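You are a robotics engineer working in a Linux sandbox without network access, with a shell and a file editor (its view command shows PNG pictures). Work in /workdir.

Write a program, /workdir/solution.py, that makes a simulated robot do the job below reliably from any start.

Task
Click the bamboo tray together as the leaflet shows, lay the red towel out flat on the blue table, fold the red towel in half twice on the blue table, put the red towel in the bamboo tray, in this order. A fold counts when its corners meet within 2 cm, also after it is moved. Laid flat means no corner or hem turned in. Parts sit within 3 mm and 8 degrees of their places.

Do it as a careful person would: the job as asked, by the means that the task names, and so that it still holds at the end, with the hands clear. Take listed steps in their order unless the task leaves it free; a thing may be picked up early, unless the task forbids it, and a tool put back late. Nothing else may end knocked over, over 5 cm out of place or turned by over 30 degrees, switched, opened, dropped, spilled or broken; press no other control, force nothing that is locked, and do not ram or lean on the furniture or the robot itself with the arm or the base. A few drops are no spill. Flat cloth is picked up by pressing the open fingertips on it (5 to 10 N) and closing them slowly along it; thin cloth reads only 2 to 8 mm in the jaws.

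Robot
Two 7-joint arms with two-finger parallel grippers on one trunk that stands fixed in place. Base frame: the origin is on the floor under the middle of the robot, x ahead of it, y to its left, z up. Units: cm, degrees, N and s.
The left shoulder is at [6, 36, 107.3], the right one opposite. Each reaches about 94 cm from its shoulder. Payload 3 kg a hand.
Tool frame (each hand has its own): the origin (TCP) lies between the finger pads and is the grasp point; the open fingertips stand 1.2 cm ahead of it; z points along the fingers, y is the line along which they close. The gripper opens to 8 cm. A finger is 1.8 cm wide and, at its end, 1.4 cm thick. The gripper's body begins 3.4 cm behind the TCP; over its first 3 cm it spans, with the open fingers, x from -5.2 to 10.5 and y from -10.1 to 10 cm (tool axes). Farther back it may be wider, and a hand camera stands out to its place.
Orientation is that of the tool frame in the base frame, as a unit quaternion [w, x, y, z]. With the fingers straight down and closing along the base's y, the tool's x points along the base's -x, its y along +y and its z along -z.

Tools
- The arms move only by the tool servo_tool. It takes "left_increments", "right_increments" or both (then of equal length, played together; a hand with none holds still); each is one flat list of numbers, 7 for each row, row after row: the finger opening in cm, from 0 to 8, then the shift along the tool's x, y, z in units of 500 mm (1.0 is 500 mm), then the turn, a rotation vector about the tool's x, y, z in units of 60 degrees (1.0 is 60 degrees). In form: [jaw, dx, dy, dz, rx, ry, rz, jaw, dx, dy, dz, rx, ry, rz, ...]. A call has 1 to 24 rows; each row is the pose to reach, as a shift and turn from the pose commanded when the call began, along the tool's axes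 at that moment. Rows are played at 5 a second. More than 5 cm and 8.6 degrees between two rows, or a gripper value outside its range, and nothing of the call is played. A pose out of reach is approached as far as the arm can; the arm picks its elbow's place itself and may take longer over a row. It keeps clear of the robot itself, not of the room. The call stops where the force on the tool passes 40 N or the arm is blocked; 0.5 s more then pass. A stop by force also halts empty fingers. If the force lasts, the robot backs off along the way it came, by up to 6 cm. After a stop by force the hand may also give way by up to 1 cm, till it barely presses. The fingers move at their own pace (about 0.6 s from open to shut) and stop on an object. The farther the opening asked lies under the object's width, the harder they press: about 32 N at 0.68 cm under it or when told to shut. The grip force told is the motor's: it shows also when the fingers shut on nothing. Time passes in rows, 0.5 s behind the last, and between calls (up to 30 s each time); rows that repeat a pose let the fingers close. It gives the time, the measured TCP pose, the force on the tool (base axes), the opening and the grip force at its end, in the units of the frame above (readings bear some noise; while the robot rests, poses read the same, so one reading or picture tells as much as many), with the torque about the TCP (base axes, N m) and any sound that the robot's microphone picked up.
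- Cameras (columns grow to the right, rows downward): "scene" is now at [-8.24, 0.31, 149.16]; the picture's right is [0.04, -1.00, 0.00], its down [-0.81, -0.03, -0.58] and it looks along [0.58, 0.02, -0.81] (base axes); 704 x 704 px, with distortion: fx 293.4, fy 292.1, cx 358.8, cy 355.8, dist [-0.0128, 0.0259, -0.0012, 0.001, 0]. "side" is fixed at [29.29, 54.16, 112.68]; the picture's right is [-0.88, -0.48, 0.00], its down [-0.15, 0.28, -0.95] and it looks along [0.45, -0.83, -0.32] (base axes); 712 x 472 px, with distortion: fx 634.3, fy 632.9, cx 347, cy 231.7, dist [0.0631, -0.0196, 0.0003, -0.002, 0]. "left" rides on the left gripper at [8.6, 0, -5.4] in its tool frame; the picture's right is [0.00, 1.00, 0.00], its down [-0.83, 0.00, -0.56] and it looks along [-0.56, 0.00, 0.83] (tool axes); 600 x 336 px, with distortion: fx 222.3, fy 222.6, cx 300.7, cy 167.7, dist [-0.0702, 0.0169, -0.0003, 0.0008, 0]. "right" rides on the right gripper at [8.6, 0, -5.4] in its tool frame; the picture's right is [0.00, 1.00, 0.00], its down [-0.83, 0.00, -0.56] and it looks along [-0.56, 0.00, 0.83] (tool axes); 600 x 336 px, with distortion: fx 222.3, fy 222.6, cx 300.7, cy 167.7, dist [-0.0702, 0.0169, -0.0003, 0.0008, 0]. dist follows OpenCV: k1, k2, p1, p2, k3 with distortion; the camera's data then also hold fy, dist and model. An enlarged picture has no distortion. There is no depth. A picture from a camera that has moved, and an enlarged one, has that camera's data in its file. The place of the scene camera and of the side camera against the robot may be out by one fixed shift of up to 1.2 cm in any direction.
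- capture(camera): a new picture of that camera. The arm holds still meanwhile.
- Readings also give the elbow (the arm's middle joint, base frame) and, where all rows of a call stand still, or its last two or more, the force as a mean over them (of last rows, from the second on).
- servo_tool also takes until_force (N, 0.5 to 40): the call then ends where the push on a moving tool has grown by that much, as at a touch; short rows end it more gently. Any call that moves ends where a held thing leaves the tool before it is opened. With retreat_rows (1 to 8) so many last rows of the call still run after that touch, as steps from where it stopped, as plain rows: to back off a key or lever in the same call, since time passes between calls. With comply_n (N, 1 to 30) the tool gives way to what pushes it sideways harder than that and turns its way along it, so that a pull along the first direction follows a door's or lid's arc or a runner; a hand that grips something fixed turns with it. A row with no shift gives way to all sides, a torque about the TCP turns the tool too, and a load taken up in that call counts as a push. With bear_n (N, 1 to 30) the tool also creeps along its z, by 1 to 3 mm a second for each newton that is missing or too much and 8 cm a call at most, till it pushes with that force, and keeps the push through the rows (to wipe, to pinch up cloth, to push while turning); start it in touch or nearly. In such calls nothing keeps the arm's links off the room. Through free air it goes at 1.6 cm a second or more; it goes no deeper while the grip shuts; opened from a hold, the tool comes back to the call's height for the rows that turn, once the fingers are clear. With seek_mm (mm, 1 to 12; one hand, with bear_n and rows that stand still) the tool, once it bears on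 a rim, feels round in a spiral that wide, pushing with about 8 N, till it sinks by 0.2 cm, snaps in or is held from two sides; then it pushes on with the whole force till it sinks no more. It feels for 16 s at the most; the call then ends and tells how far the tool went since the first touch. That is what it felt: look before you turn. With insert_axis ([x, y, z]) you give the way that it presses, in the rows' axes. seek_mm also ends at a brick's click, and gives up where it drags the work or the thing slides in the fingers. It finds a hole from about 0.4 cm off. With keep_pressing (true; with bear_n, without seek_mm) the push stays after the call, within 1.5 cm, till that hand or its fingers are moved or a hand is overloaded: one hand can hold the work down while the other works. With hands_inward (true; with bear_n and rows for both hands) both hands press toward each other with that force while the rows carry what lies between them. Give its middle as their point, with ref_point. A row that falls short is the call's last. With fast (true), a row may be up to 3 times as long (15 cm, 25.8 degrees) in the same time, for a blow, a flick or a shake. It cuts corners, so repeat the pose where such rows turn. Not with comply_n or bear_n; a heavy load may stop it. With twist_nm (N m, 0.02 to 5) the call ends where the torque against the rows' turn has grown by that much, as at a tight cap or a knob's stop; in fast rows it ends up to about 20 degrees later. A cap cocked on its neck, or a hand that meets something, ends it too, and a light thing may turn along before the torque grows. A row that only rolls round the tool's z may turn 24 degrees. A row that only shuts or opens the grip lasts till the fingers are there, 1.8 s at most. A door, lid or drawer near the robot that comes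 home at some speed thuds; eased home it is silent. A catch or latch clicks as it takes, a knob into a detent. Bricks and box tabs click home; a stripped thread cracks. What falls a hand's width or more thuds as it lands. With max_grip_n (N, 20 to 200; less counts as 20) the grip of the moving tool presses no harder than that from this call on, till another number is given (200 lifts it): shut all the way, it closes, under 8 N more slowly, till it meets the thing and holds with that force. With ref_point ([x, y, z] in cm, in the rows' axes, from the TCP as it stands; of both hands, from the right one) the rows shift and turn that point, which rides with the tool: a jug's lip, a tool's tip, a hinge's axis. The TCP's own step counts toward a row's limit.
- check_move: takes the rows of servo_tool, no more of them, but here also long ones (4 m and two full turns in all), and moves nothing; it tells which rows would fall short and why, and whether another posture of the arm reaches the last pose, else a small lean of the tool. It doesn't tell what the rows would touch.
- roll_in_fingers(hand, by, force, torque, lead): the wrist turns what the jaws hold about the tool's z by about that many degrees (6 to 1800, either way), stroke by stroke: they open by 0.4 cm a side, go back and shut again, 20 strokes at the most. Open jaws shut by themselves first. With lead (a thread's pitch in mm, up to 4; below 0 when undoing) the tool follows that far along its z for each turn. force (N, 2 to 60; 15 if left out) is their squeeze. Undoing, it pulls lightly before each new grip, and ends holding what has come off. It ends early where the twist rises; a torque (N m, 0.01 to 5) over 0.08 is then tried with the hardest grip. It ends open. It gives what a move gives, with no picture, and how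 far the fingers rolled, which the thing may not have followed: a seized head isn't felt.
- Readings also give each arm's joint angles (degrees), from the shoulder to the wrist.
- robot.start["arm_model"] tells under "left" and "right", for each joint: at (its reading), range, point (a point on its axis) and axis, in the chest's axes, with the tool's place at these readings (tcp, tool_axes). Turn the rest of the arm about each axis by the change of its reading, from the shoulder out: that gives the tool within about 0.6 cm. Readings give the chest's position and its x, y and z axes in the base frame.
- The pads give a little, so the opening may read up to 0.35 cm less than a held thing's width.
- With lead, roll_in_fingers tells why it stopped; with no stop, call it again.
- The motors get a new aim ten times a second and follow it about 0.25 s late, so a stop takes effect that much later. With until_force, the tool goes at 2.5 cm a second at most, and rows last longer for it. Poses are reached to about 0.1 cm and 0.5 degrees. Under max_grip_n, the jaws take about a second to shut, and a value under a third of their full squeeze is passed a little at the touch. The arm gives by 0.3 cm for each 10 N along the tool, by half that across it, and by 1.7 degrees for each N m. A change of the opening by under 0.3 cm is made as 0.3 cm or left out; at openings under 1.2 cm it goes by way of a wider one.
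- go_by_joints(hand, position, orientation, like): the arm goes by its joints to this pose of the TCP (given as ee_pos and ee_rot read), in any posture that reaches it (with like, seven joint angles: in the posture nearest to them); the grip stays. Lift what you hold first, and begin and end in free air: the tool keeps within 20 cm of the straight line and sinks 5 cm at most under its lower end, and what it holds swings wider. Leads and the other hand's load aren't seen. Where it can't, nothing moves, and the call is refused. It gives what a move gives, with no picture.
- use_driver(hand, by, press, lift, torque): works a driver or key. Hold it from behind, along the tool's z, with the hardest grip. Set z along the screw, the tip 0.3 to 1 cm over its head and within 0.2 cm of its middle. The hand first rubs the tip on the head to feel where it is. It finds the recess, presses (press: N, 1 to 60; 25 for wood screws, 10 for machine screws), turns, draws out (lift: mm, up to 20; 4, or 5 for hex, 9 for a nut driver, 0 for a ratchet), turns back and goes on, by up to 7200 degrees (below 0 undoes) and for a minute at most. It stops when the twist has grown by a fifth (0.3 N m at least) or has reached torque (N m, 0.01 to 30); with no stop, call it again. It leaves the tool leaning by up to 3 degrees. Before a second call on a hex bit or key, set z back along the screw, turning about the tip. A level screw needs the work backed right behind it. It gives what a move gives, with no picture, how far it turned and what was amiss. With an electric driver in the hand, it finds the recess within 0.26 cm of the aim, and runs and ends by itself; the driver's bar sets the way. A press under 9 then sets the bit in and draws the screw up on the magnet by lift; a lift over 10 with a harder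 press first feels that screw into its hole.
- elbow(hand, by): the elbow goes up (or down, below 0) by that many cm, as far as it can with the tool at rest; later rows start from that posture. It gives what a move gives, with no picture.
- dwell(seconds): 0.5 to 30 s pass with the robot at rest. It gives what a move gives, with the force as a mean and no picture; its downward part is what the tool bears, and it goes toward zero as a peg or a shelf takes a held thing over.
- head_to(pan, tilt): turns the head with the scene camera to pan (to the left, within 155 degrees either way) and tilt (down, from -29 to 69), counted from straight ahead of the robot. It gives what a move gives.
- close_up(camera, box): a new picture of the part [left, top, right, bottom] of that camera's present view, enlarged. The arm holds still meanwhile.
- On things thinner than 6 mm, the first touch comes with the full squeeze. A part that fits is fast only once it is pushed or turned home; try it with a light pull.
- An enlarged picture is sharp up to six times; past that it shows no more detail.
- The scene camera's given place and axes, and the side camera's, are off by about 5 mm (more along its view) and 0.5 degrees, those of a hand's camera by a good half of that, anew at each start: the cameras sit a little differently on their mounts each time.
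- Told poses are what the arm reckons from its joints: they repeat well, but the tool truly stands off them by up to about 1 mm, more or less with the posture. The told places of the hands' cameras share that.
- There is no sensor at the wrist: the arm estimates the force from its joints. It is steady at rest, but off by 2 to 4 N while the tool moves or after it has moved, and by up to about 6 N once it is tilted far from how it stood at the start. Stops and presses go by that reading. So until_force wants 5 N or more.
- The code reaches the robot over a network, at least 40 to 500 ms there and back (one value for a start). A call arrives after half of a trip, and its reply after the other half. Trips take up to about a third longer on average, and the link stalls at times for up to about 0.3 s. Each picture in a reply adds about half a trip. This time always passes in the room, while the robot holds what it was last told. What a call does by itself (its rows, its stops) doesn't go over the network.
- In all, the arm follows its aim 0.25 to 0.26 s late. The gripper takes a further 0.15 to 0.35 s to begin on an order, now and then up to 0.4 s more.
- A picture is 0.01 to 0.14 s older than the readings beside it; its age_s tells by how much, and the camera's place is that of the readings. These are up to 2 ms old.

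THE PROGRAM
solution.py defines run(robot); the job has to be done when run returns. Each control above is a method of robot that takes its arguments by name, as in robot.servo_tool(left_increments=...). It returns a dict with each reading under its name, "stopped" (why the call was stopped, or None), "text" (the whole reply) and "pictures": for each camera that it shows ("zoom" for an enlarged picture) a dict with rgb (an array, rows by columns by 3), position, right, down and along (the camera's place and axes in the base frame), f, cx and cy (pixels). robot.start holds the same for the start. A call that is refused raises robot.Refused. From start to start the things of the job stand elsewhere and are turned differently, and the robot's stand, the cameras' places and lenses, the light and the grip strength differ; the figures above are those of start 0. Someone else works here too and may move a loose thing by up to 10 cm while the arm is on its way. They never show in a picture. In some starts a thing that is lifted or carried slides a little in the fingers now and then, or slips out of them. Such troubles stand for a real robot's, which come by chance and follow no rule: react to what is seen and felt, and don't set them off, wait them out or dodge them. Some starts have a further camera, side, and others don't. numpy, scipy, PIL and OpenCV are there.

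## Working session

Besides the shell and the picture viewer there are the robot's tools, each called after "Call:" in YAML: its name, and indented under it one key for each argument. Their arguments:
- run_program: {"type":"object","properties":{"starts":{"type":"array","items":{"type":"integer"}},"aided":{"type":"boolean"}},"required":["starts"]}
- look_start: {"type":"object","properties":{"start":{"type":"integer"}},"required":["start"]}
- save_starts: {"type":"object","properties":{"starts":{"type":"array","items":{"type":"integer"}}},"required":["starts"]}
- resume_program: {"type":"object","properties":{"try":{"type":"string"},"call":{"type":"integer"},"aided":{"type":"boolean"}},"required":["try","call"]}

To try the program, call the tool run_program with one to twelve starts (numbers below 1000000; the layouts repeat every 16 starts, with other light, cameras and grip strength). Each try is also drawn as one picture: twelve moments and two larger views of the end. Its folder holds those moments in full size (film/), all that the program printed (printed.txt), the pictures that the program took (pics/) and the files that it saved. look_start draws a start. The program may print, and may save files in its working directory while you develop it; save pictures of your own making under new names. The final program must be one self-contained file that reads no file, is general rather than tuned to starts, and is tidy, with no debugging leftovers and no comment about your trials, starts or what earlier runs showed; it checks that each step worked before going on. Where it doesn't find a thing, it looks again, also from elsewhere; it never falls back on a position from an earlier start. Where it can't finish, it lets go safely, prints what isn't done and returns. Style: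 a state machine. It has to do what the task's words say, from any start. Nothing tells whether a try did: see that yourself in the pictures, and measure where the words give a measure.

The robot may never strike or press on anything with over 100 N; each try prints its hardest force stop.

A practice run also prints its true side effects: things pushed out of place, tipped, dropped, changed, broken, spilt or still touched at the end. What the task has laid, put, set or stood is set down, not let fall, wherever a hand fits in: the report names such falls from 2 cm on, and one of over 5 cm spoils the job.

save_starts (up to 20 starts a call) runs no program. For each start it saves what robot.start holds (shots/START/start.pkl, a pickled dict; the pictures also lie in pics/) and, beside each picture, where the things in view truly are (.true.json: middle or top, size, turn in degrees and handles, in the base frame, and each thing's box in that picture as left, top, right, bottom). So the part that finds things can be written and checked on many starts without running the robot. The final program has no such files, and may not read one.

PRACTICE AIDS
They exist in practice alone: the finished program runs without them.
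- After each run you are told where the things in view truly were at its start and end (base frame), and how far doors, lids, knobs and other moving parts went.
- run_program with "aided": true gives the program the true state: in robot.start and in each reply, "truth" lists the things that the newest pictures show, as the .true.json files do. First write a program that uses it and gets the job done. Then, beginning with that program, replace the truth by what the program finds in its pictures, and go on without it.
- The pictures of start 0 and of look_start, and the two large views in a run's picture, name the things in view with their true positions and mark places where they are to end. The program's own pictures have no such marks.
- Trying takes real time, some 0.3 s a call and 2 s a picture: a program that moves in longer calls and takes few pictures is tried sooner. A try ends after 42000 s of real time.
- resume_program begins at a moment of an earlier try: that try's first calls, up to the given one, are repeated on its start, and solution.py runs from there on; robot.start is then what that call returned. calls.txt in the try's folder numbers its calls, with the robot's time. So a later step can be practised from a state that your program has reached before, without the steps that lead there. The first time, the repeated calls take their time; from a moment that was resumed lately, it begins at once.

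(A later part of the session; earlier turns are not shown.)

View /workdir/dev/m.png

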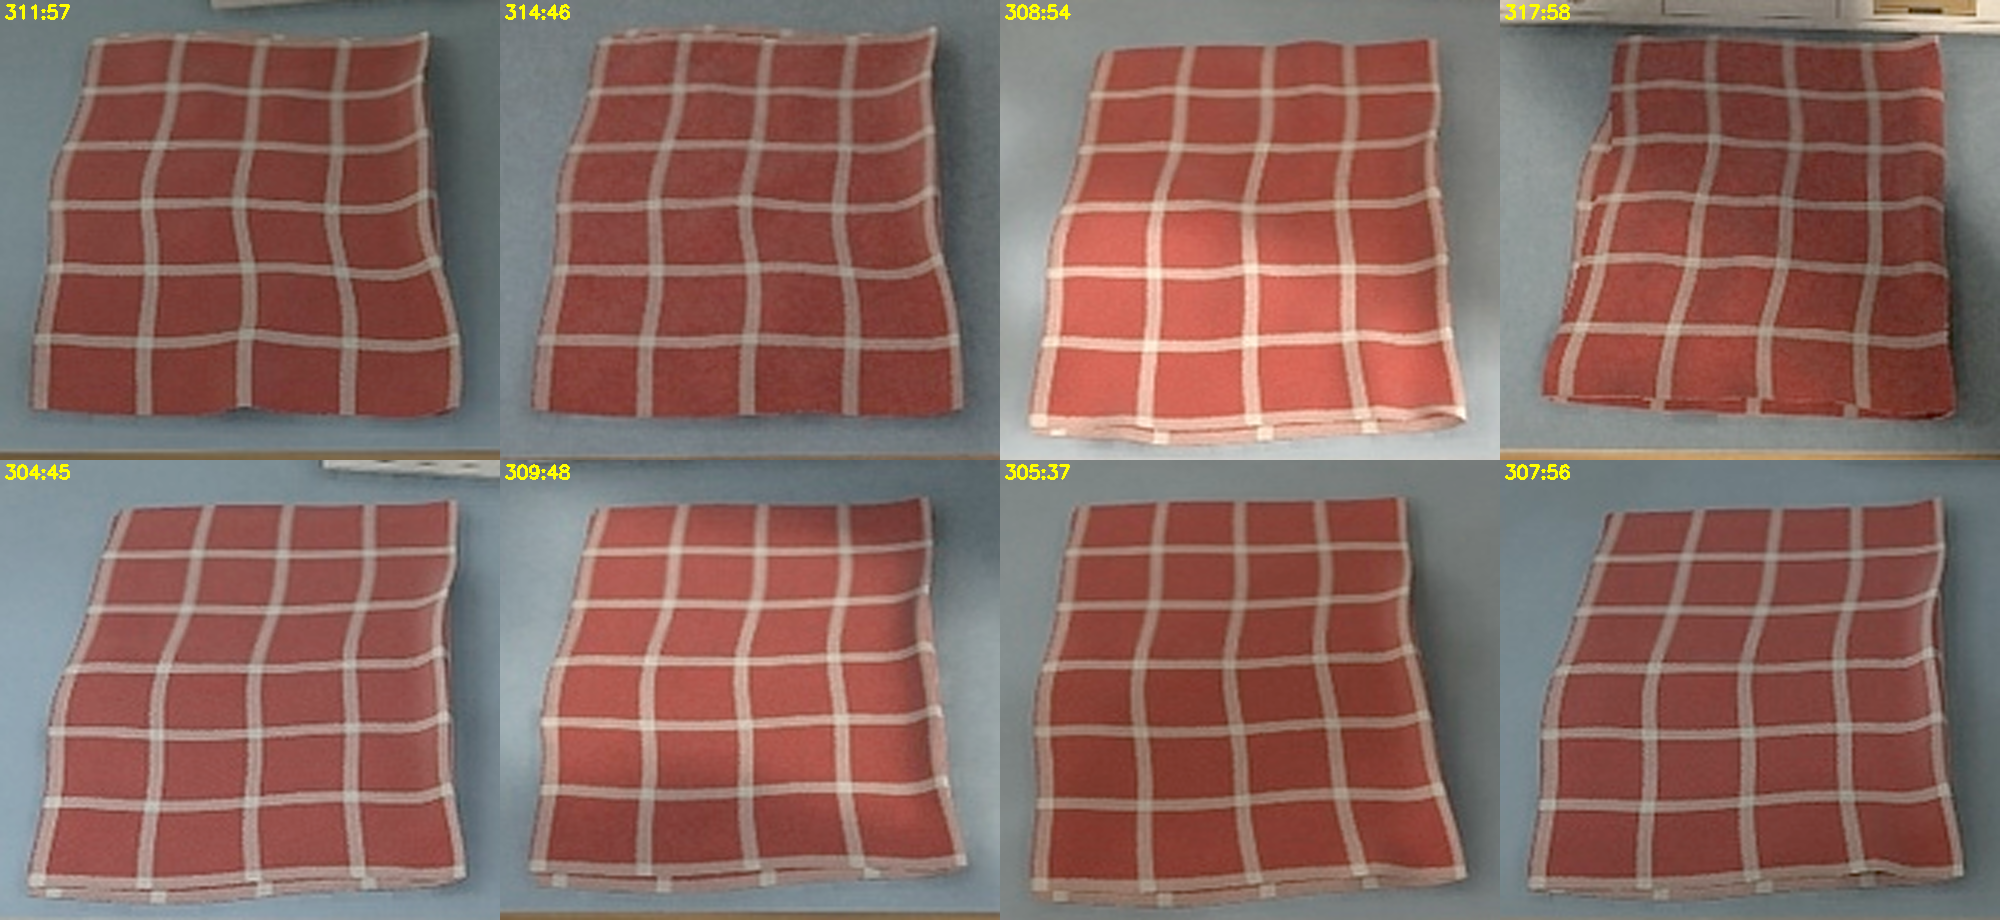

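```bash
cd /workdir; cp -r src src_033 2>/dev/null; ls; wc -l src/*; sed -n 1,320p src/i_towel.py
```

```text
dev
pics
runs
shots
solution.py
src
src_022
src_024
src_027
src_030
src_032
src_033
start0
    99 src/a_geo.py
   108 src/b_shapes.py
   208 src/c_view.py
   147 src/d_find.py
   216 src/e_arms.py
    39 src/f_eyes.py
   141 src/g_place.py
   387 src/h_assembly.py
   613 src/i_towel.py
    61 src/z_job.py
  2019 total


# ---------------------------------------------------------------- the towel

LENGTH, WIDTH = 49.9, 35.4      # of the towel
LOW = TOP + 0.7                 # fingertips just above flat cloth
LAYER = 0.13                    # thickness of the cloth
GIVE = 0.03                     # how far an arm gives for each newton
PINCH = 4.5                     # opening of the fingers for a pinch
MARGIN = 2.6                    # a fold leaves the towel about this far from the table's edge
OVERHANG = 1.9                  # so much cloth beyond the table's edge lets a finger get under it
BESIDE = 2.3                    # how far from the ends of that cloth the hands take it
TAKEN = 2.5                     # and how much of it they then hold
HEM = 0.7                       # width of the white hem, which does not show beyond the table's edge
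AHEAD = 2.5                     # where, along the table, the open towel is handled
OUTWARD, ALONG = (0, 180), (180, 180)       # headings of the hands in a hold
ANY_WAY = [(90, 90), ALONG, OUTWARD, (0, 0)]


class Hold(collections.namedtuple("Hold", "middle way span headings lean")):
    """Both hands on the towel: the middle between their fingertips, the bearing and the distance from the
    right hand to the left, their cameras' headings counted from that bearing, and how their wrists lean."""

    def point(self, hand):
        return self.middle + SIDE[hand] * self.span / 2 * toward(self.way)

    def pose(self, hand):
        k = HANDS.index(hand)
        return tips_at(self.point(hand), self.way + self.headings[k], np.broadcast_to(self.lean, (2, 3))[k])

    def poses(self):
        return {hand: self.pose(hand) for hand in HANDS}

    def strain(self):
        return sum(strain(hand, self.pose(hand)) for hand in HANDS)

    def crowding(self):
        """Zero while each wrist, seen from above, keeps well away from the other arm."""
        total = 0
        for hand, other in (HANDS, HANDS[::-1]):
            arm = outreach(other, self.pose(other))[:2]
            wrist = (outreach(hand, self.pose(hand)) + shoulder(hand) - shoulder(other))[:2]
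            total += max(0, 1 - np.linalg.norm(wrist - arm * np.clip(wrist @ arm / (arm @ arm), 0, 1)) / 30) ** 2
        return total

    def at(self, x=None, y=None, z=None, **changes):
        middle = [old if new is None else new for old, new in zip(self.middle, (x, y, z))]
        return self._replace(middle=np.array(middle), **changes)

    def __repr__(s): return "Hold(%s way %.0f span %.1f %s lean %s)" % (s.middle, s.way, s.span, s.headings, np.broadcast_to(s.lean, (2, 3))[:, :2].ravel().round())  #DEV
    def towards(self, other, count=4):
        """Holds that lead evenly to another one."""
        return [Hold(*(np.add(a, np.subtract(b, a) * k / count) for a, b in zip(self, other)))
                for k in range(1, count + 1)]


def easiest(hold):
    """A hold on the table whose hands lean about their closing lines, no more than the arms ask for."""
    sides = np.array([toward(hold.way + heading) for heading in hold.headings])
    return min((hold.at(z=LOW + np.abs(leans).max() / 65, lean=sides * np.c_[list(leans)])
                for leans in itertools.product((0, 10, -10, 20, -20), repeat=2)),
               key=lambda option: option.strain() + 2 * option.crowding() + np.linalg.norm(option.lean) / 100)


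def airborne(hold):
    """A hold in the air whose hands lean as the reach asks for; the nearer one ducks out from under the other arm."""
    leans = np.array([reaching(hand, hold.point(hand)) for hand in HANDS])
    behind = toward(hold.way)[0]
    near = int(behind > 0)
    aside = SIDE[HANDS[near]] * (21 + 29 * ramp(hold.middle[2] - TOP, 8, 25))
    leans[near] += abs(behind) * (leans[1 - near] * X + aside * Y - leans[near])
    return hold.at(lean=leans)


def laying(high, end, way, length):
    """Holds that bring a hanging towel over the place of its hem, and holds that lay it down along a way from there."""
    start = end.at(*(end.middle - (length + 4) * way)[:2], TOP + length + 1.5)
    return list(map(airborne, high.towards(start, 6))), [*map(airborne, start.towards(end, 5)[:-1]), end]


class Laundry(Workplace):
    """The states that lay the towel flat, fold it and put it in the tray."""

    towel = None                # its outline at the last look
    folds = 0
    depths = None               # of the folded towel's sides, measured while all of it lay on the table
    tugs = 0                    # how often it was smoothed since it was laid down
    areas = ()                  # that it has covered since smoothing last made it larger
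    trailed = False             # whether its front edge trailed when it was laid down
    spread_area = 0.0           # that it covered when it was last lifted by its corners
    in_vain = ()                # holds that were tried since the last one that worked
    tries = 0                   # how often its middle line was pinched
    laid_in = False             # whether it was let go in the tray

    @property
    def middle(self):
        """Where, along the table, both hands reach the towel best."""
        return 0.73 * self.front - 21

    def see_towel(self, height=TOP):
        self.arms.park(jaw=PINCH)
        view = self.eyes.scene((self.front - 8, self.front + 58), (self.middle - 48, self.middle + 58))
        self.towel = Outline(view, self, height)
        log("  towel", view.n, self.towel.area / LENGTH / WIDTH, self.towel.sides, self.towel.flaws, self.towel.dent)  #DEV
        log("   seen", self.towel.corners[:, :2].ravel(), "true", *true_towel(view))  #DEV
        return self.towel

    def holds_cloth(self, hand):
        return self.arms.jaw[hand] == 0 and self.arms.width(hand) >= 0.1

    def as_held(self, hold):
        """A hold with the places that the fingertips have now."""
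        left, right = (tips(self.arms.pose(hand)) for hand in HANDS)
        return hold.at(*(left + right) / 2, way=wrap(bearing(left - right), hold.way), span=np.linalg.norm(left - right))

    def lead(self, *holds, step=3.0, enough=all, **options):
        """Carry the towel through holds; cloth that gives in the fingers is no slip while enough hands hold it."""
        arms = self.arms
        for _ in range(3):
            with contextlib.suppress(Slip):
                arms.follow({hand: [hold.pose(hand) for hold in holds] for hand in HANDS}, step, **options)
                break
            log("  gave", [arms.width(h) for h in HANDS])  #DEV
            now = self.as_held(holds[0]).middle
            holds = holds[np.argmin([np.linalg.norm(hold.middle - now) for hold in holds]):]
            if not enough(map(self.holds_cloth, HANDS)):
                break
        if arms.jaw["left"] == 0 and not enough(map(self.holds_cloth, HANDS)):
            raise Trouble("the towel has slipped out of the fingers")
        if "until_force" not in options and any(np.any(apart(arms.pose(hand), holds[-1].pose(hand)) > [2.5, 8])
                                                for hand in HANDS):
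            raise Trouble("the hands do not get through with the towel")

    def bear_on(self, plan, force):
        """Set the fingertips down on the cloth and play rows (opening, pose) on it, with the arms sprung by a force."""
        arms, under = self.arms, LAYER * (2 ** self.folds - 1)
        plan = {hand: [(opening, raised(touching(pose, opening), under)) for opening, pose in rows]
                for hand, rows in plan.items()}
        arms.follow({hand: [raised(rows[0][1], height) for height in (0.6, 0.35, 0.15, 0)] for hand, rows in plan.items()},
                    step=1.5, until_force=25)
        heights = {hand: arms.pose(hand)[2, 3] - rows[0][1][2, 3] for hand, rows in plan.items()}
        log("    down", [(round(heights[h], 2), arms.force(h)[2]) for h in plan], arms.reading["stopped"] or "")  #DEV
        if max(heights.values()) > 1.3:
            raise Trouble("the fingers do not get down to the towel")
        sprung = not arms.reading["stopped"]        # then the rows count from the aim, which lies under the fingertips
        arms.play({hand: [(opening, raised(pose, heights[hand] * (1 + sprung) - GIVE * force)) for opening, pose in rows]
                   for hand, rows in plan.items()})
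        log("    bore", [(tips(arms.pose(h)), arms.force(h)[2], arms.width(h)) for h in plan])  #DEV

    def pinch(self, hold, thicknesses=(0.18, 0.18, 0.1)):
        """Press open fingertips on the cloth and shut them; a hand that gets too little tries again farther in."""
        arms, goals, centre = self.arms, hold.poses(), self.towel.cloth.mean(0)
        if np.linalg.norm(outreach("left", goals["left"])[:2]) > 50:
            arms.reach_out("left")
        arms.travel({hand: raised(goal, 7) for hand, goal in goals.items()}, jaw=PINCH)
        for least in thicknesses:
            arms.follow({hand: [raised(goal, 2.5)] for hand, goal in goals.items()}, step=2.5, jaw=PINCH)
            with contextlib.suppress(Slip):
                self.bear_on({hand: [(opening, goal) for opening in [PINCH] * 2 + [PINCH / 2] + [0] * 4]
                              for hand, goal in goals.items()}, 12)
            with contextlib.suppress(Slip):
                arms.rise(goals, 0.9, rest=3)
            log("  pinch", [(h, tips(arms.pose(h)), arms.width(h), np.round(arms.reading[h + "_joint angles"][:3]).astype(int).tolist()) for h in goals])  #DEV
            goals = {hand: shift(*1.7 * toward(bearing(centre - tips(goal)))) @ goal
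                     for hand, goal in goals.items() if not least <= arms.width(hand) < 2}
            if not goals:
                return self.as_held(hold)
            arms.grip(goals, PINCH)
        raise Trouble("the towel does not come up in the fingers")

    def unpinch(self):
        """Open the fingers on the cloth, so that they draw its ridge flat."""
        self.bear_on({hand: [(opening, self.arms.pose(hand)) for opening in (0, 1.6, 3.2, 4.8, 4.8, 4.8)] for hand in HANDS}, 6)
        self.arms.rise(HANDS, 12)

    def slide(self, paths):
        """Press the fingertips on the cloth and slide it along paths with them."""
        self.arms.travel({hand: raised(path[0], 4) for hand, path in paths.items()}, jaw=1.3)
        self.bear_on({hand: [(1.3, pose) for pose in path[:1] * 2 + path + path[-1:]] for hand, path in paths.items()}, 8)
        self.arms.rise(paths, 8)

    def tug(self, hold, goal):
        """Slide the cloth with both hands from one hold to another."""
        steps = int(np.clip(max(apart(hold.pose(hand), goal.pose(hand)) @ [0.7, 0.15] for hand in HANDS) + 3, 4, 19))
        self.slide({hand: [step.pose(hand) for step in [hold, *hold.towards(goal, steps)]] for hand in HANDS})

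    def draw_towel_aside(self):
        """Draw the towel to the left by its left edge, to bare what lies under it."""
        cloth = self.see_towel().cloth
        strip = cloth[(np.abs(cloth[:, 0] - np.median(cloth[:, 0])) < 3) & on_table(self.table, cloth, 1)]
        x, y = strip[:, 0].mean(), strip[:, 1].max() - 3
        far = min(12, self.table[1, 3] + TABLE_SIZE[1] / 2 - 3 - y)
        if strip[:, 1].min() > self.table[1, 3] + 20 or far < 2:
            raise Trouble(f"the {self.kind} is not in sight")
        self.slide({"left": [tips_at((x, y + way, LOW), 180) for way in np.linspace(0, far, 12)]})
        self.bared += 1
        return self.find_parts

    def bring_tray(self, y):
        """Slide the tray near the table's front, lengthwise, unless it stands there; tells whether it did."""
        self.arms.park()
        self.follow_tray()
        goal = shift(max(self.front + 14.5, 50), y, TOP) @ turn(Z, wrap(90, bearing(self.tray[:3, 0]), 180))
        there = np.all(apart(self.tray, goal) < [2, 4])
        log("  tray", spot(self.tray), bearing(self.tray[:3, 0]), "goal", spot(goal), there)  #DEV
        if not there:
            self.slide_tray(goal)
        return there

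    def clear_table(self):
        """Move the tray to the right, out of the towel's way."""
        self.bring_tray(max(self.table[1, 3] - TABLE_SIZE[1] / 2 + 18, self.middle - 56))
        V.begin(self)  #DEV
        return self.judge_towel

    def worst_corner(self):
        return self.towel.flaws[self.bare(self.towel.corners, 1.5)].max(initial=0)

    def swing(self):
        """By how much the open towel has to turn to lie lengthwise along the table."""
        edges = np.roll(self.towel.corners, -1, 0) - self.towel.corners
        return wrap(90 - bearing(edges[self.towel.first] - edges[self.towel.first + 2]), 0, 180)

    def lies_open(self):
        """Whether all four corners show, with no more than wrinkles and ridges between them."""
        towel = self.towel
        sides = np.roll(towel.sides, towel.first) / ([LENGTH, WIDTH] * 2)
        return (np.all((sides > 0.79) & (sides < 1.08)) and self.worst_corner() < 10.5
                and towel.area > 0.84 * LENGTH * WIDTH and abs(self.swing()) < 50)

    def lies_folded(self):
        """Whether the outline is that of the folds made so far."""
        size, sides = np.array([LENGTH / 2, WIDTH / self.folds]), self.towel.sides.reshape(2, 2).max(0)
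        return np.all(np.abs(sides - size) < 3.3) and 0.8 < self.towel.area / size.prod() < 1.25

    def hem_in_front(self):
        """The length of the towel's edge that its front side is, if that lies straight and with both corners; else 0."""
        towel = self.towel
        square = abs(wrap(bearing(towel.corners[0] - towel.corners[1]) - 90)) < 40
        return sum(size for size in (WIDTH, LENGTH) if square and -5 < towel.sides[0] - size < 2 and max(towel.flaws[:2]) < 12)

    def front_edge(self):
        """Both ends of the towel's front edge; once a folded one is over the table's edge, they are reckoned from the back."""
        front, back = (np.array([self.towel.square_corner(k) for k in corners]) for corners in ((0, 1), (3, 2)))
        if not self.folds:
            return np.where(front[:, :1] < self.front + 0.5, front - HEM * X, self.towel.corners[:2])
        if self.depths is None:
            self.depths = back[:, 0] - front[:, 0]
        elif front[:, 0].min() < self.front + 0.5:
            front[:, 0] = back[:, 0] - self.depths
        return front

    def judge_towel(self):
        """Go on from how the towel lies."""
        self.see_towel()
        if self.folds and not self.lies_folded():
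            self.folds = 0
        self.trailed = self.trailed and self.hem_in_front()
        if self.folds or self.trailed:
            log("  front edge", *self.front_edge(), "depth", self.depths, "front", self.front)  #DEV
            if any(abs(self.front - OVERHANG - end[0]) > 0.7 for end in self.front_edge()):
                return self.draw_to_edge
            return (self.lay_out, self.fold_again, self.stow)[self.folds]
        if not self.lies_open():
            return self.spread
        if not self.bare(self.towel.rim, 0.6).all() or self.effort(self.crease_hold()) > 2.5:
            return self.drag
        if self.towel.area > max(self.areas, default=0) + 10:
            self.areas, self.in_vain = (), ()
        self.areas += (self.towel.area,)
        stuck = len(self.areas) > 2 or self.tugs > 6
        slack = max(slack for slack, _ in self.lines())
        log("  slack", np.array([slack for slack, _ in self.lines()]), self.tugs, len(self.areas))  #DEV
        if slack < (1.4 if stuck else 0.9 if self.tugs else 0.7) and self.towel.dent < 1.8 and self.worst_corner() < 6.5:
            return self.fold
        return self.spread if stuck else self.smooth

    def effort(self, hold):
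        """Zero for a hold that the arms reach with ease and with room round the hands."""
        room = min(gap(hand_shape(PINCH), pose, self.obstacles()) for pose in hold.poses().values())
        cramped = max(0, 26 - hold.span) * abs(toward(hold.way)[0]) / 2 + 8 * max(0, 15.5 - hold.span)
        cramped += sum(max(0, 39 - np.linalg.norm(outreach(hand, hold.pose(hand)))) / 3 for hand in HANDS)
        return 4 * hold.strain() + 4 * max(0, 1.5 - room) + cramped + (abs(hold.way - 90) / 105) ** 6

    def holds_at(self, points, choices):
        """The ways to share two points of the cloth between the hands, each with its cost."""
        usable = self.towel.cloth[self.bare(self.towel.cloth, 3)]
        if not len(usable):
            raise Trouble("the towel does not lie on the table")
        near = [point if self.bare(point, 1.5) else usable[np.linalg.norm(usable - point, axis=1).argmin()]
                for point in points]
        for (left, right), headings in itertools.product((near, near[::-1]), choices):
            hold = easiest(Hold((left + right) / 2, wrap(bearing(left - right), 90), np.linalg.norm(left - right),
                                headings, 0 * X))
            turned = sum(abs(wrap(hold.way + heading - 180)) for heading in headings) / 360
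            failed = sum(all(apart(hold.pose(hand), old.pose(hand))[0] < 5 for hand in HANDS) for old in self.in_vain)
            yield self.effort(hold) + turned + np.linalg.norm(np.subtract(near, points)) / 2 + 15 * failed, hold

    def cheapest(self, options):
        """Of options (cost, holds in turn, ...), the cheapest whose holds the arms can reach; None if none is."""
        for option in sorted(options, key=lambda item: item[0])[:8]:
            cost, holds = option[:2]
            paths = {hand: self.arms.route(hand, raised(holds[0].pose(hand), 7), TOP + 16) + [hold.pose(hand) for hold in holds]
                     for hand in HANDS}
            log("   option", cost, holds[0])  #DEV
            if self.arms.can_follow(paths):
                self.in_vain += (holds[0],)
                return option

    def corner_points(self, side, along, across):
        """Points just inside both corners of a side."""
        a, b = self.towel.corners[[side, (side + 1) % 4]]
        edge = unit(b - a)
        return [a + along * edge + across * np.cross(Z, edge), b - along * edge + across * np.cross(Z, edge)]

    def lines(self):
        """Lines along and across the open towel: how much is lost in wrinkles, and two points near the ends."""
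        towel = self.towel
        for k, size in enumerate((LENGTH, WIDTH)):
            a, b, c, d = np.roll(towel.corners, -towel.first - k, 0)
```

```bash
cd /workdir; sed -n 320,640p src/i_towel.py
```

```text
            a, b, c, d = np.roll(towel.corners, -towel.first - k, 0)
            for share in (2.5 / (LENGTH + WIDTH - size), 0.5, 1 - 2.5 / (LENGTH + WIDTH - size)):
                start, way = a + (d - a) * share, unit(b + (c - b) * share - a - (d - a) * share)
                along = (towel.cloth - start)[np.abs((towel.cloth - start) @ np.cross(Z, way)) < 0.6] @ way
                yield size - np.ptp(along), [start + (along.min() + 1.5) * way, start + (along.max() - 1.5) * way]

    def smooth(self):
        """Pull the wrinkles out of the line that has most of them."""
        most = max(slack for slack, _ in self.lines())
        option = self.cheapest([(cost - 2 * slack, [hold, hold.at(span=hold.span + slack + 0.8)])
                                for slack, points in self.lines() if slack > max(0.4, most / 2)
                                for cost, hold in self.holds_at(points, [OUTWARD, ALONG, (0, 0)])])
        if option is None:
            return self.spread
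        self.tugs += 1
        self.tug(*option[1])
        return self.judge_towel

    def drag(self):
        """Draw the open towel, by a side that leads, toward where it is folded."""
        towel, options = self.towel, []
        middle, edges = towel.corners.mean(0), np.roll(towel.corners, -1, 0) - towel.corners
        wanted = [self.front + 20.5, np.clip(middle[1], self.middle - 1, self.middle + 9), TOP] - middle
        swing = self.swing()
        for side, edge in enumerate(map(unit, edges)):
            ahead = max(0, wanted @ np.cross(edge, Z))
            way = ahead * np.cross(edge, Z) + np.clip(wanted @ edge, -ahead - 2, ahead + 2) * edge
            for cost, hold in self.holds_at(self.corner_points(side, 2.5, 2.2), ANY_WAY):
                goal = hold.at(*carry(shift(*(middle + way)) @ turn(Z, swing), hold.middle - middle), way=hold.way + swing)
                goal = easiest(goal.at(span=hold.span + 0.5))
                options.append((cost + self.effort(goal) + np.linalg.norm(wanted - way) - ahead / 5, [hold, goal]))
        option = self.cheapest(options)
        if option is None:
            return self.spread
        self.tug(*option[1])
        self.in_vain = ()
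        return self.judge_towel

    def aloft(self, hold):
        """A hold in front of the robot that is high enough for the towel to hang free."""
        return airborne(hold.at(52, AHEAD, TOP + 50, way=90))

    def corner_hold(self, along, across):
        """The best hold for lifting the towel: by a short side with clean corners, and so that it gets turned over."""
        towel, options = self.towel, []
        for side in range(4):
            merit = 5 * (side % 2 != towel.first) - np.minimum(towel.flaws[[side, (side + 1) % 4]], 15).sum() / 4
            for cost, hold in self.holds_at(self.corner_points(side, along, across), [OUTWARD]):
                turns_over = (hold.middle - towel.cloth.mean(0)) @ toward(hold.way + 90) > 0
                lifted = hold.at(z=TOP + 12)
                options.append((cost - merit - 8 * turns_over + 6 * (hold.way > 150),
                                [hold, lifted, *lifted.towards(self.aloft(hold))]))
        option = self.cheapest(options)
        if option is None:
            raise Trouble("no two corners of the towel are within reach")
        return option[1][0]

    def stretch(self, high, span):
        """Draw the hands apart in one go, up to a span, till the edge between them is taut."""
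        if span < high.span + 0.3:
            return high
        self.lead(high.at(span=span), step=max(0.2, (span - high.span) / 44), until_force=5)
        log("  stretched", self.as_held(high).span, self.arms.width("left"), self.arms.width("right"), self.arms.reading["stopped"] or "")  #DEV
        return high.at(span=self.as_held(high).span - 0.3)

    def spread(self):
        """Lift the towel by two corners and lay it down away from the robot, so that a free hem comes to lie in front."""
        arms, heaped = self.arms, self.towel.area < 0.4 * LENGTH * WIDTH
        if abs(self.towel.area - self.spread_area) > 100:
            self.spread_area, self.in_vain = self.towel.area, ()
        if heaped:
            arms.travel({"left": looking_at(self.towel.cloth.mean(0), 38, 180, 22)})
            self.towel = Outline(self.eyes.hand("left"), self, TOP + 0.8)
            log("  from above", self.towel.corners[:, :2].ravel(), self.towel.flaws)  #DEV
            arms.park()
        hold = self.corner_hold(1.5, 1.8) if heaped else self.corner_hold(V.along, V.across)
        log("  hold", hold)  #DEV
        hold = self.pinch(hold).at(z=TOP + 12)
        V.peek(self)  #DEV
        self.lead(hold, *hold.towards(self.aloft(hold)))
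        edge = WIDTH if hold.span < WIDTH else LENGTH
        high = self.stretch(self.aloft(hold), edge - 7)
        V.peek(self)  #DEV
        height = 41 if heaped else LENGTH + WIDTH - edge - 1
        run = min(33, height - 3)
        start = high.at(self.front - 1, z=TOP + height)
        end = airborne(start.at(*(start.middle + run * (X - Z))))
        self.lead(airborne(start), rest=5)
        self.lead(*map(airborne, start.towards(end)), end.at(z=TOP + 3), step=2.5, enough=any)
        arms.grip(HANDS, PINCH)
        arms.rise(HANDS, 12)
        self.trailed, self.tugs, self.areas = True, 0, ()
        return self.judge_towel

    def lay_out(self):
        """Take the towel by the hem that overhangs the table, let it hang out, and lay it down at full length."""
        arms, edge, hold = self.arms, self.hem_in_front(), self.scoop()
        self.trailed, self.in_vain = False, ()
        self.lead(hold.at(48, z=TOP + 20, lean=-15 * X), self.aloft(hold))
        high = self.stretch(self.aloft(hold), edge - 2 * BESIDE - 0.3)
        V.peek(self)  #DEV
        across = high.at(self.front + 19.3, z=TOP + 1.2, way=0)
        manners = [(airborne(across.at(y=y)), Y) for y in (33, 30.5, 28)]
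        manners += [(easiest(across.at(y=y)), -Y) for y in (-3, -0.5, -5.5)]
        manners += [(easiest(high.at(self.front + 4.5, self.middle + 2)), -X)]
        for end, way in manners if edge == WIDTH else manners[-1:]:
            there, down = laying(high, end, way, LENGTH + WIDTH - edge - TAKEN)
            beyond = end.at(*(end.middle + 3.5 * way))
            if arms.can_follow({hand: [hold.pose(hand) for hold in [*there, *down, beyond]] for hand in HANDS}):
                break
        log("  lay", end, way)  #DEV
        self.lead(*there, rest=5)
        log("  there", *[(self.arms.reading[h + "_elbow"], np.round(self.arms.reading[h + "_joint angles"]).astype(int).tolist()) for h in HANDS])  #DEV
        self.lead(*down, step=2.5, enough=any)
        V.peek(self, "left")  #DEV
        arms.grip(HANDS, 1.3)
        self.lead(beyond, step=1.5)
        arms.rise(HANDS, 12)
        return self.judge_towel

    def crease_hold(self):
        """The hold at both ends of the flat towel's short middle line."""
        towel, first = self.towel, self.towel.first
        ends = [(towel.corners[k] + towel.corners[(k + 1) % 4]) / 2 for k in (first, first + 2)]
        right, left = sorted(ends, key=lambda end: end @ toward(20))
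        middle, way = (left + right) / 2, unit(left - right)
        along = (towel.cloth - middle)[np.abs((towel.cloth - middle) @ np.cross(Z, way)) < 1] @ way
        middle += (along.min() + along.max()) / 2 * way + (LOW + 0.25 - TOP) * Z
        return Hold(middle - 0.1 * np.cross(Z, way), bearing(way), np.ptp(along) - 5, ALONG, -19 * way)

    def fold(self):
        """Lift the towel by its short middle line till both halves hang, and lay them down sideways."""
        hold = self.crease_hold()
        bow = (hold.middle - self.towel.corners.mean(0)) @ toward(hold.way)
        log("  crease", hold, "bow", bow)  #DEV
        self.tries += 1
        hold = self.pinch(hold.at(span=hold.span - 0.9 * (self.tries % 2 == 0)), [0.12])
        V.peek(self)  #DEV
        if max(map(self.arms.width, HANDS)) > 0.38 and self.tries < 5:
            self.unpinch()
            self.tugs, self.areas = 0, ()
            return self.judge_towel
        hold = hold.at(z=TOP + 26.5, span=hold.span + 0.3)
        high = hold.at(self.front + MARGIN + WIDTH / 2 + max(bow, 0) / 2, self.middle + 22, way=0, lean=-16 * X - 14 * Y)
        touch = high.at(y=self.middle + 8, z=TOP + 18.5, lean=-18 * X - 5 * Y)
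        low = high.at(y=self.middle - 10.5, z=LOW + 0.25, lean=-21 * X + 7 * Y)
        self.lead(hold)
        self.lead(*hold.towards(high))
        self.lead(high.at(y=self.middle + 16, z=TOP + 22.5), touch, *touch.towards(low), low.at(y=self.middle - 12.5))
        V.peek(self, "left")  #DEV
        self.arms.grip(HANDS, 3.0)
        self.folds, self.depths = 1, None
        self.lead(low.at(y=self.middle - 16, z=LOW + 1.75), low.at(y=self.middle - 16, z=TOP + 14), step=2)
        return self.judge_towel

    def draw_to_edge(self):
        """Slide the towel till its front edge stands out over the table's."""
        left, right = self.front_edge()
        way, middle = bearing(left - right), (left + right) / 2
        if self.folds:
            inset, y = 4.6 if middle[0] > self.front - OVERHANG else self.depths.mean() - 4.6, None
        else:
            inset, y = max(4.6, self.front + 2.7 - min(left[0], right[0])), np.clip(middle[1], AHEAD - 3, AHEAD)
        span = min(np.linalg.norm(left - right), WIDTH + 3) - 5
        hold = easiest(Hold(middle + inset * toward(way - 90), way, span, OUTWARD, 0 * X))
        self.tug(hold, hold.at(self.front - OVERHANG + inset, y, way=90))
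        return self.judge_towel

    def scoop(self):
        """Get a finger of each hand under the cloth that overhangs the table, and shut the other down on it."""
        arms, (left, right), wide = self.arms, self.front_edge(), 6.5
        room = ramp(self.front, 30.5, 35)       # close to the robot's body the hands stand steeper and dip less
        lean = 37 + 8 * room

        def under(x, z, opening=wide):
            lower = np.array([self.front + x, (left + right)[1] / 2, TOP + z])
            return Hold(lower + turn(Y, -lean)[:3, 0] * opening / 2, 90, (left - right)[1] - 2 * BESIDE, OUTWARD, -lean * X)

        ready = under(-4, 10).at(span=LENGTH / 2 - 2 * BESIDE)
        arms.travel(ready.at(z=ready.middle[2] + 4, lean=0 * X).poses(), jaw=wide)
        arms.follow({hand: [pose] for hand, pose in ready.poses().items()})
        for hand, like in zip(HANDS, ([25, 0, 12, 160, -120, 30, 63], [8, 20, 40, 140, -103, 45, 46])):
            arms.repose(hand, ready.pose(hand), like)
        self.lead(under(-4, 2), under(-4, -1.2 - 2.3 * room), under(-2.5, -2.3 - 1.2 * room), under(-0.6, -2.8 - 0.7 * room),
                  under(-0.45, 0.1), under(0.1, 0.6), step=1.5)
        openings = [*np.arange(wide - 0.8, 1.25, -0.8), 0, 0, 0]
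        arms.play({hand: [(now, under(0.1, 0.6, before).pose(hand)) for before, now in zip([wide] + openings, openings)]
                   for hand in HANDS})
        log("  clamped", [(arms.width(h), arms.force(h)) for h in HANDS], tips(arms.pose("left")))  #DEV
        V.peek(self, "left")  #DEV
        if min(map(arms.width, HANDS)) < 0.1 + 0.08 * self.folds:
            arms.grip(HANDS, 2.0)
            self.lead(under(-3, 3.5, 2.0), step=1.5)
            self.withdraw(under(-3, 3.5, 2.0))
            raise Trouble("not all layers of the towel are in the fingers")
        hold = under(0, 5, 0)
        self.lead(hold)
        return hold

    def withdraw(self, hold):
        """Raise the open hands from the table's edge and set them upright."""
        self.lead(hold.at(z=TOP + 10), hold.at(self.front + 10, z=TOP + 18, lean=0 * X), step=4)

    def fold_again(self):
        """Lift the towel by its front edge, lay it down with the back edge in front, and fold the one onto the other."""
        x, free, hold = self.front, WIDTH - TAKEN + 0.4, self.scoop()
        up = hold.at(x - 4.5, z=TOP + free + 2.5, lean=0 * X)
        self.lead(up.at(x + 3, lean=-10 * X))
        self.lead(up, step=1.5, rest=3)
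        out = hold.at(x + MARGIN + free - V.loss, z=TOP + 14, lean=-10 * X)
        self.lead(up.at(z=TOP + free - 5), up.at(x + 6, z=TOP + free - 8), out, step=2.5)
        for _ in range(3):
            view = self.eyes.scene((x - 8, x + 30), (out.middle[1] - 22, out.middle[1] + 22))
            left, right = map(Outline(view, self).square_corner, (0, 1))
            log("  out", view.n, TAKEN, tips(self.arms.pose("left")), "tail", left, right, *true_towel(view))  #DEV
            short = x + MARGIN - min(left[0], right[0])
            if short < 1.6:
                break
            out = out.at(out.middle[0] + short)
            self.lead(out, step=1.5)
        way = bearing(left - right)
        if abs(way - 90) > 12 or abs(short) > 4 or abs(np.linalg.norm(left - right) - LENGTH / 2) > 3:
            raise Trouble("the towel does not trail straight from the hands")
        edge, back = left - (hold.span / 2 + BESIDE - 0.45) * toward(way), toward(way - 90)

        def over(along, z, lean):
            return hold.at(*(edge + along * back + z * Z), way=way, lean=-lean * back)

        end = TAKEN + V.back
        self.lead(over(WIDTH / 2, 14.5, 18), over(end + 3, 4.8, 38), over(end, 1.9, 38), step=2.5)
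        V.peek(self, "left")  #DEV
        self.arms.grip(HANDS, 1.3)
        self.folds, self.depths = 2, None
        self.lead(over(end - 4, 4.5, 38), step=1.5)
        self.withdraw(over(end - 4, 4.5, 38))
        return self.judge_towel

    def stow(self):
        """Bring the tray up, take the folded towel by its open edges and lay it in."""
        if not self.bring_tray(np.mean(self.front_edge(), 0)[1] - 32.5):
            return self.judge_towel
        hold, (x, y, _) = self.scoop(), spot(self.tray)
        splay = 7 * ramp(-y, 27, 32)        # far to the right, the wrists have to make room for each other
        high = hold.at(self.front + 4, z=TOP + 25, lean=-15 * X + np.outer([splay, -splay], Y))
        way = wrap(bearing(self.tray[:3, 0]), 90, 180)

        def over(along, z):
            return high.at(*(np.array([x, y, TOP + z]) + along * toward(way - 90)), way=way)

        self.lead(high, over(V.far, 25), rest=4)
        self.lead(over(V.far, 17.5), over(V.near, 3.3), step=2)
        V.peek(self, "left")  #DEV
        self.arms.grip(HANDS, 1.6)
        self.laid_in = True
        self.lead(over(-7.6, 3.6), over(-8.2, 14), step=1.5)
        return self.check_stowed

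    def check_stowed(self):
        """See that the towel lies folded within the tray's walls."""
        towel = self.see_towel(TOP + RIM)
        within = in_tray(self.tray, towel.cloth, -2).mean()
        log("  within", within)  #DEV
        V.finish(self)  #DEV
        if within > 0.95 and 0.75 < towel.area / (LENGTH * WIDTH / 4) < 1.45:
            return None
        self.laid_in = within > 0.1
        return self.give_up if self.laid_in else self.clear_table

    def put_towel_down(self):
        """Take an empty hand away, lower cloth that is still held onto the table, and let go of it."""
        arms = self.arms
        holding = [hand for hand in HANDS if self.holds_cloth(hand)]
        for hand in HANDS:
            if arms.reading[hand + "_elbow"][0] < -14:
                arms.repose(hand, raised(arms.pose(hand), 5), easy_posture(hand))
        arms.follow({hand: [raised(arms.pose(hand), 0 if hand in holding else 8)] for hand in HANDS}, step=2)
        if not holding:
            return
        self.trailed = False
        arms.park([hand for hand in HANDS if hand not in holding])
        now, y = np.mean([tips(arms.pose(hand)) for hand in holding], 0), self.middle + 5 + 8 * sum(map(SIDE.get, holding))

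        def upright(*points):
            """Paths that bring the middle of the hands' hold through points."""
            return {hand: [motion(np.r_[(tips(pose) - now) * [1, 1, 0] + point, -slant(pose)]) @ shift(*-tips(pose)) @ pose
                           for point in points] for hand in holding for pose in [arms.pose(hand)]}

        high = now[2] > TOP + 16
        down = upright([self.front + 18, y, TOP + 2] if high else [*now[:2], TOP + 2])
        if high:
            arms.follow(upright([*now[:2], max(now[2], TOP + 26)], [self.front + 24, y, TOP + 42], [self.front + 18, y, TOP + 14]), step=3)
        arms.follow(down, step=1.5, until_force=12)
        arms.grip(holding, PINCH)
        arms.rise(holding, 12)
```

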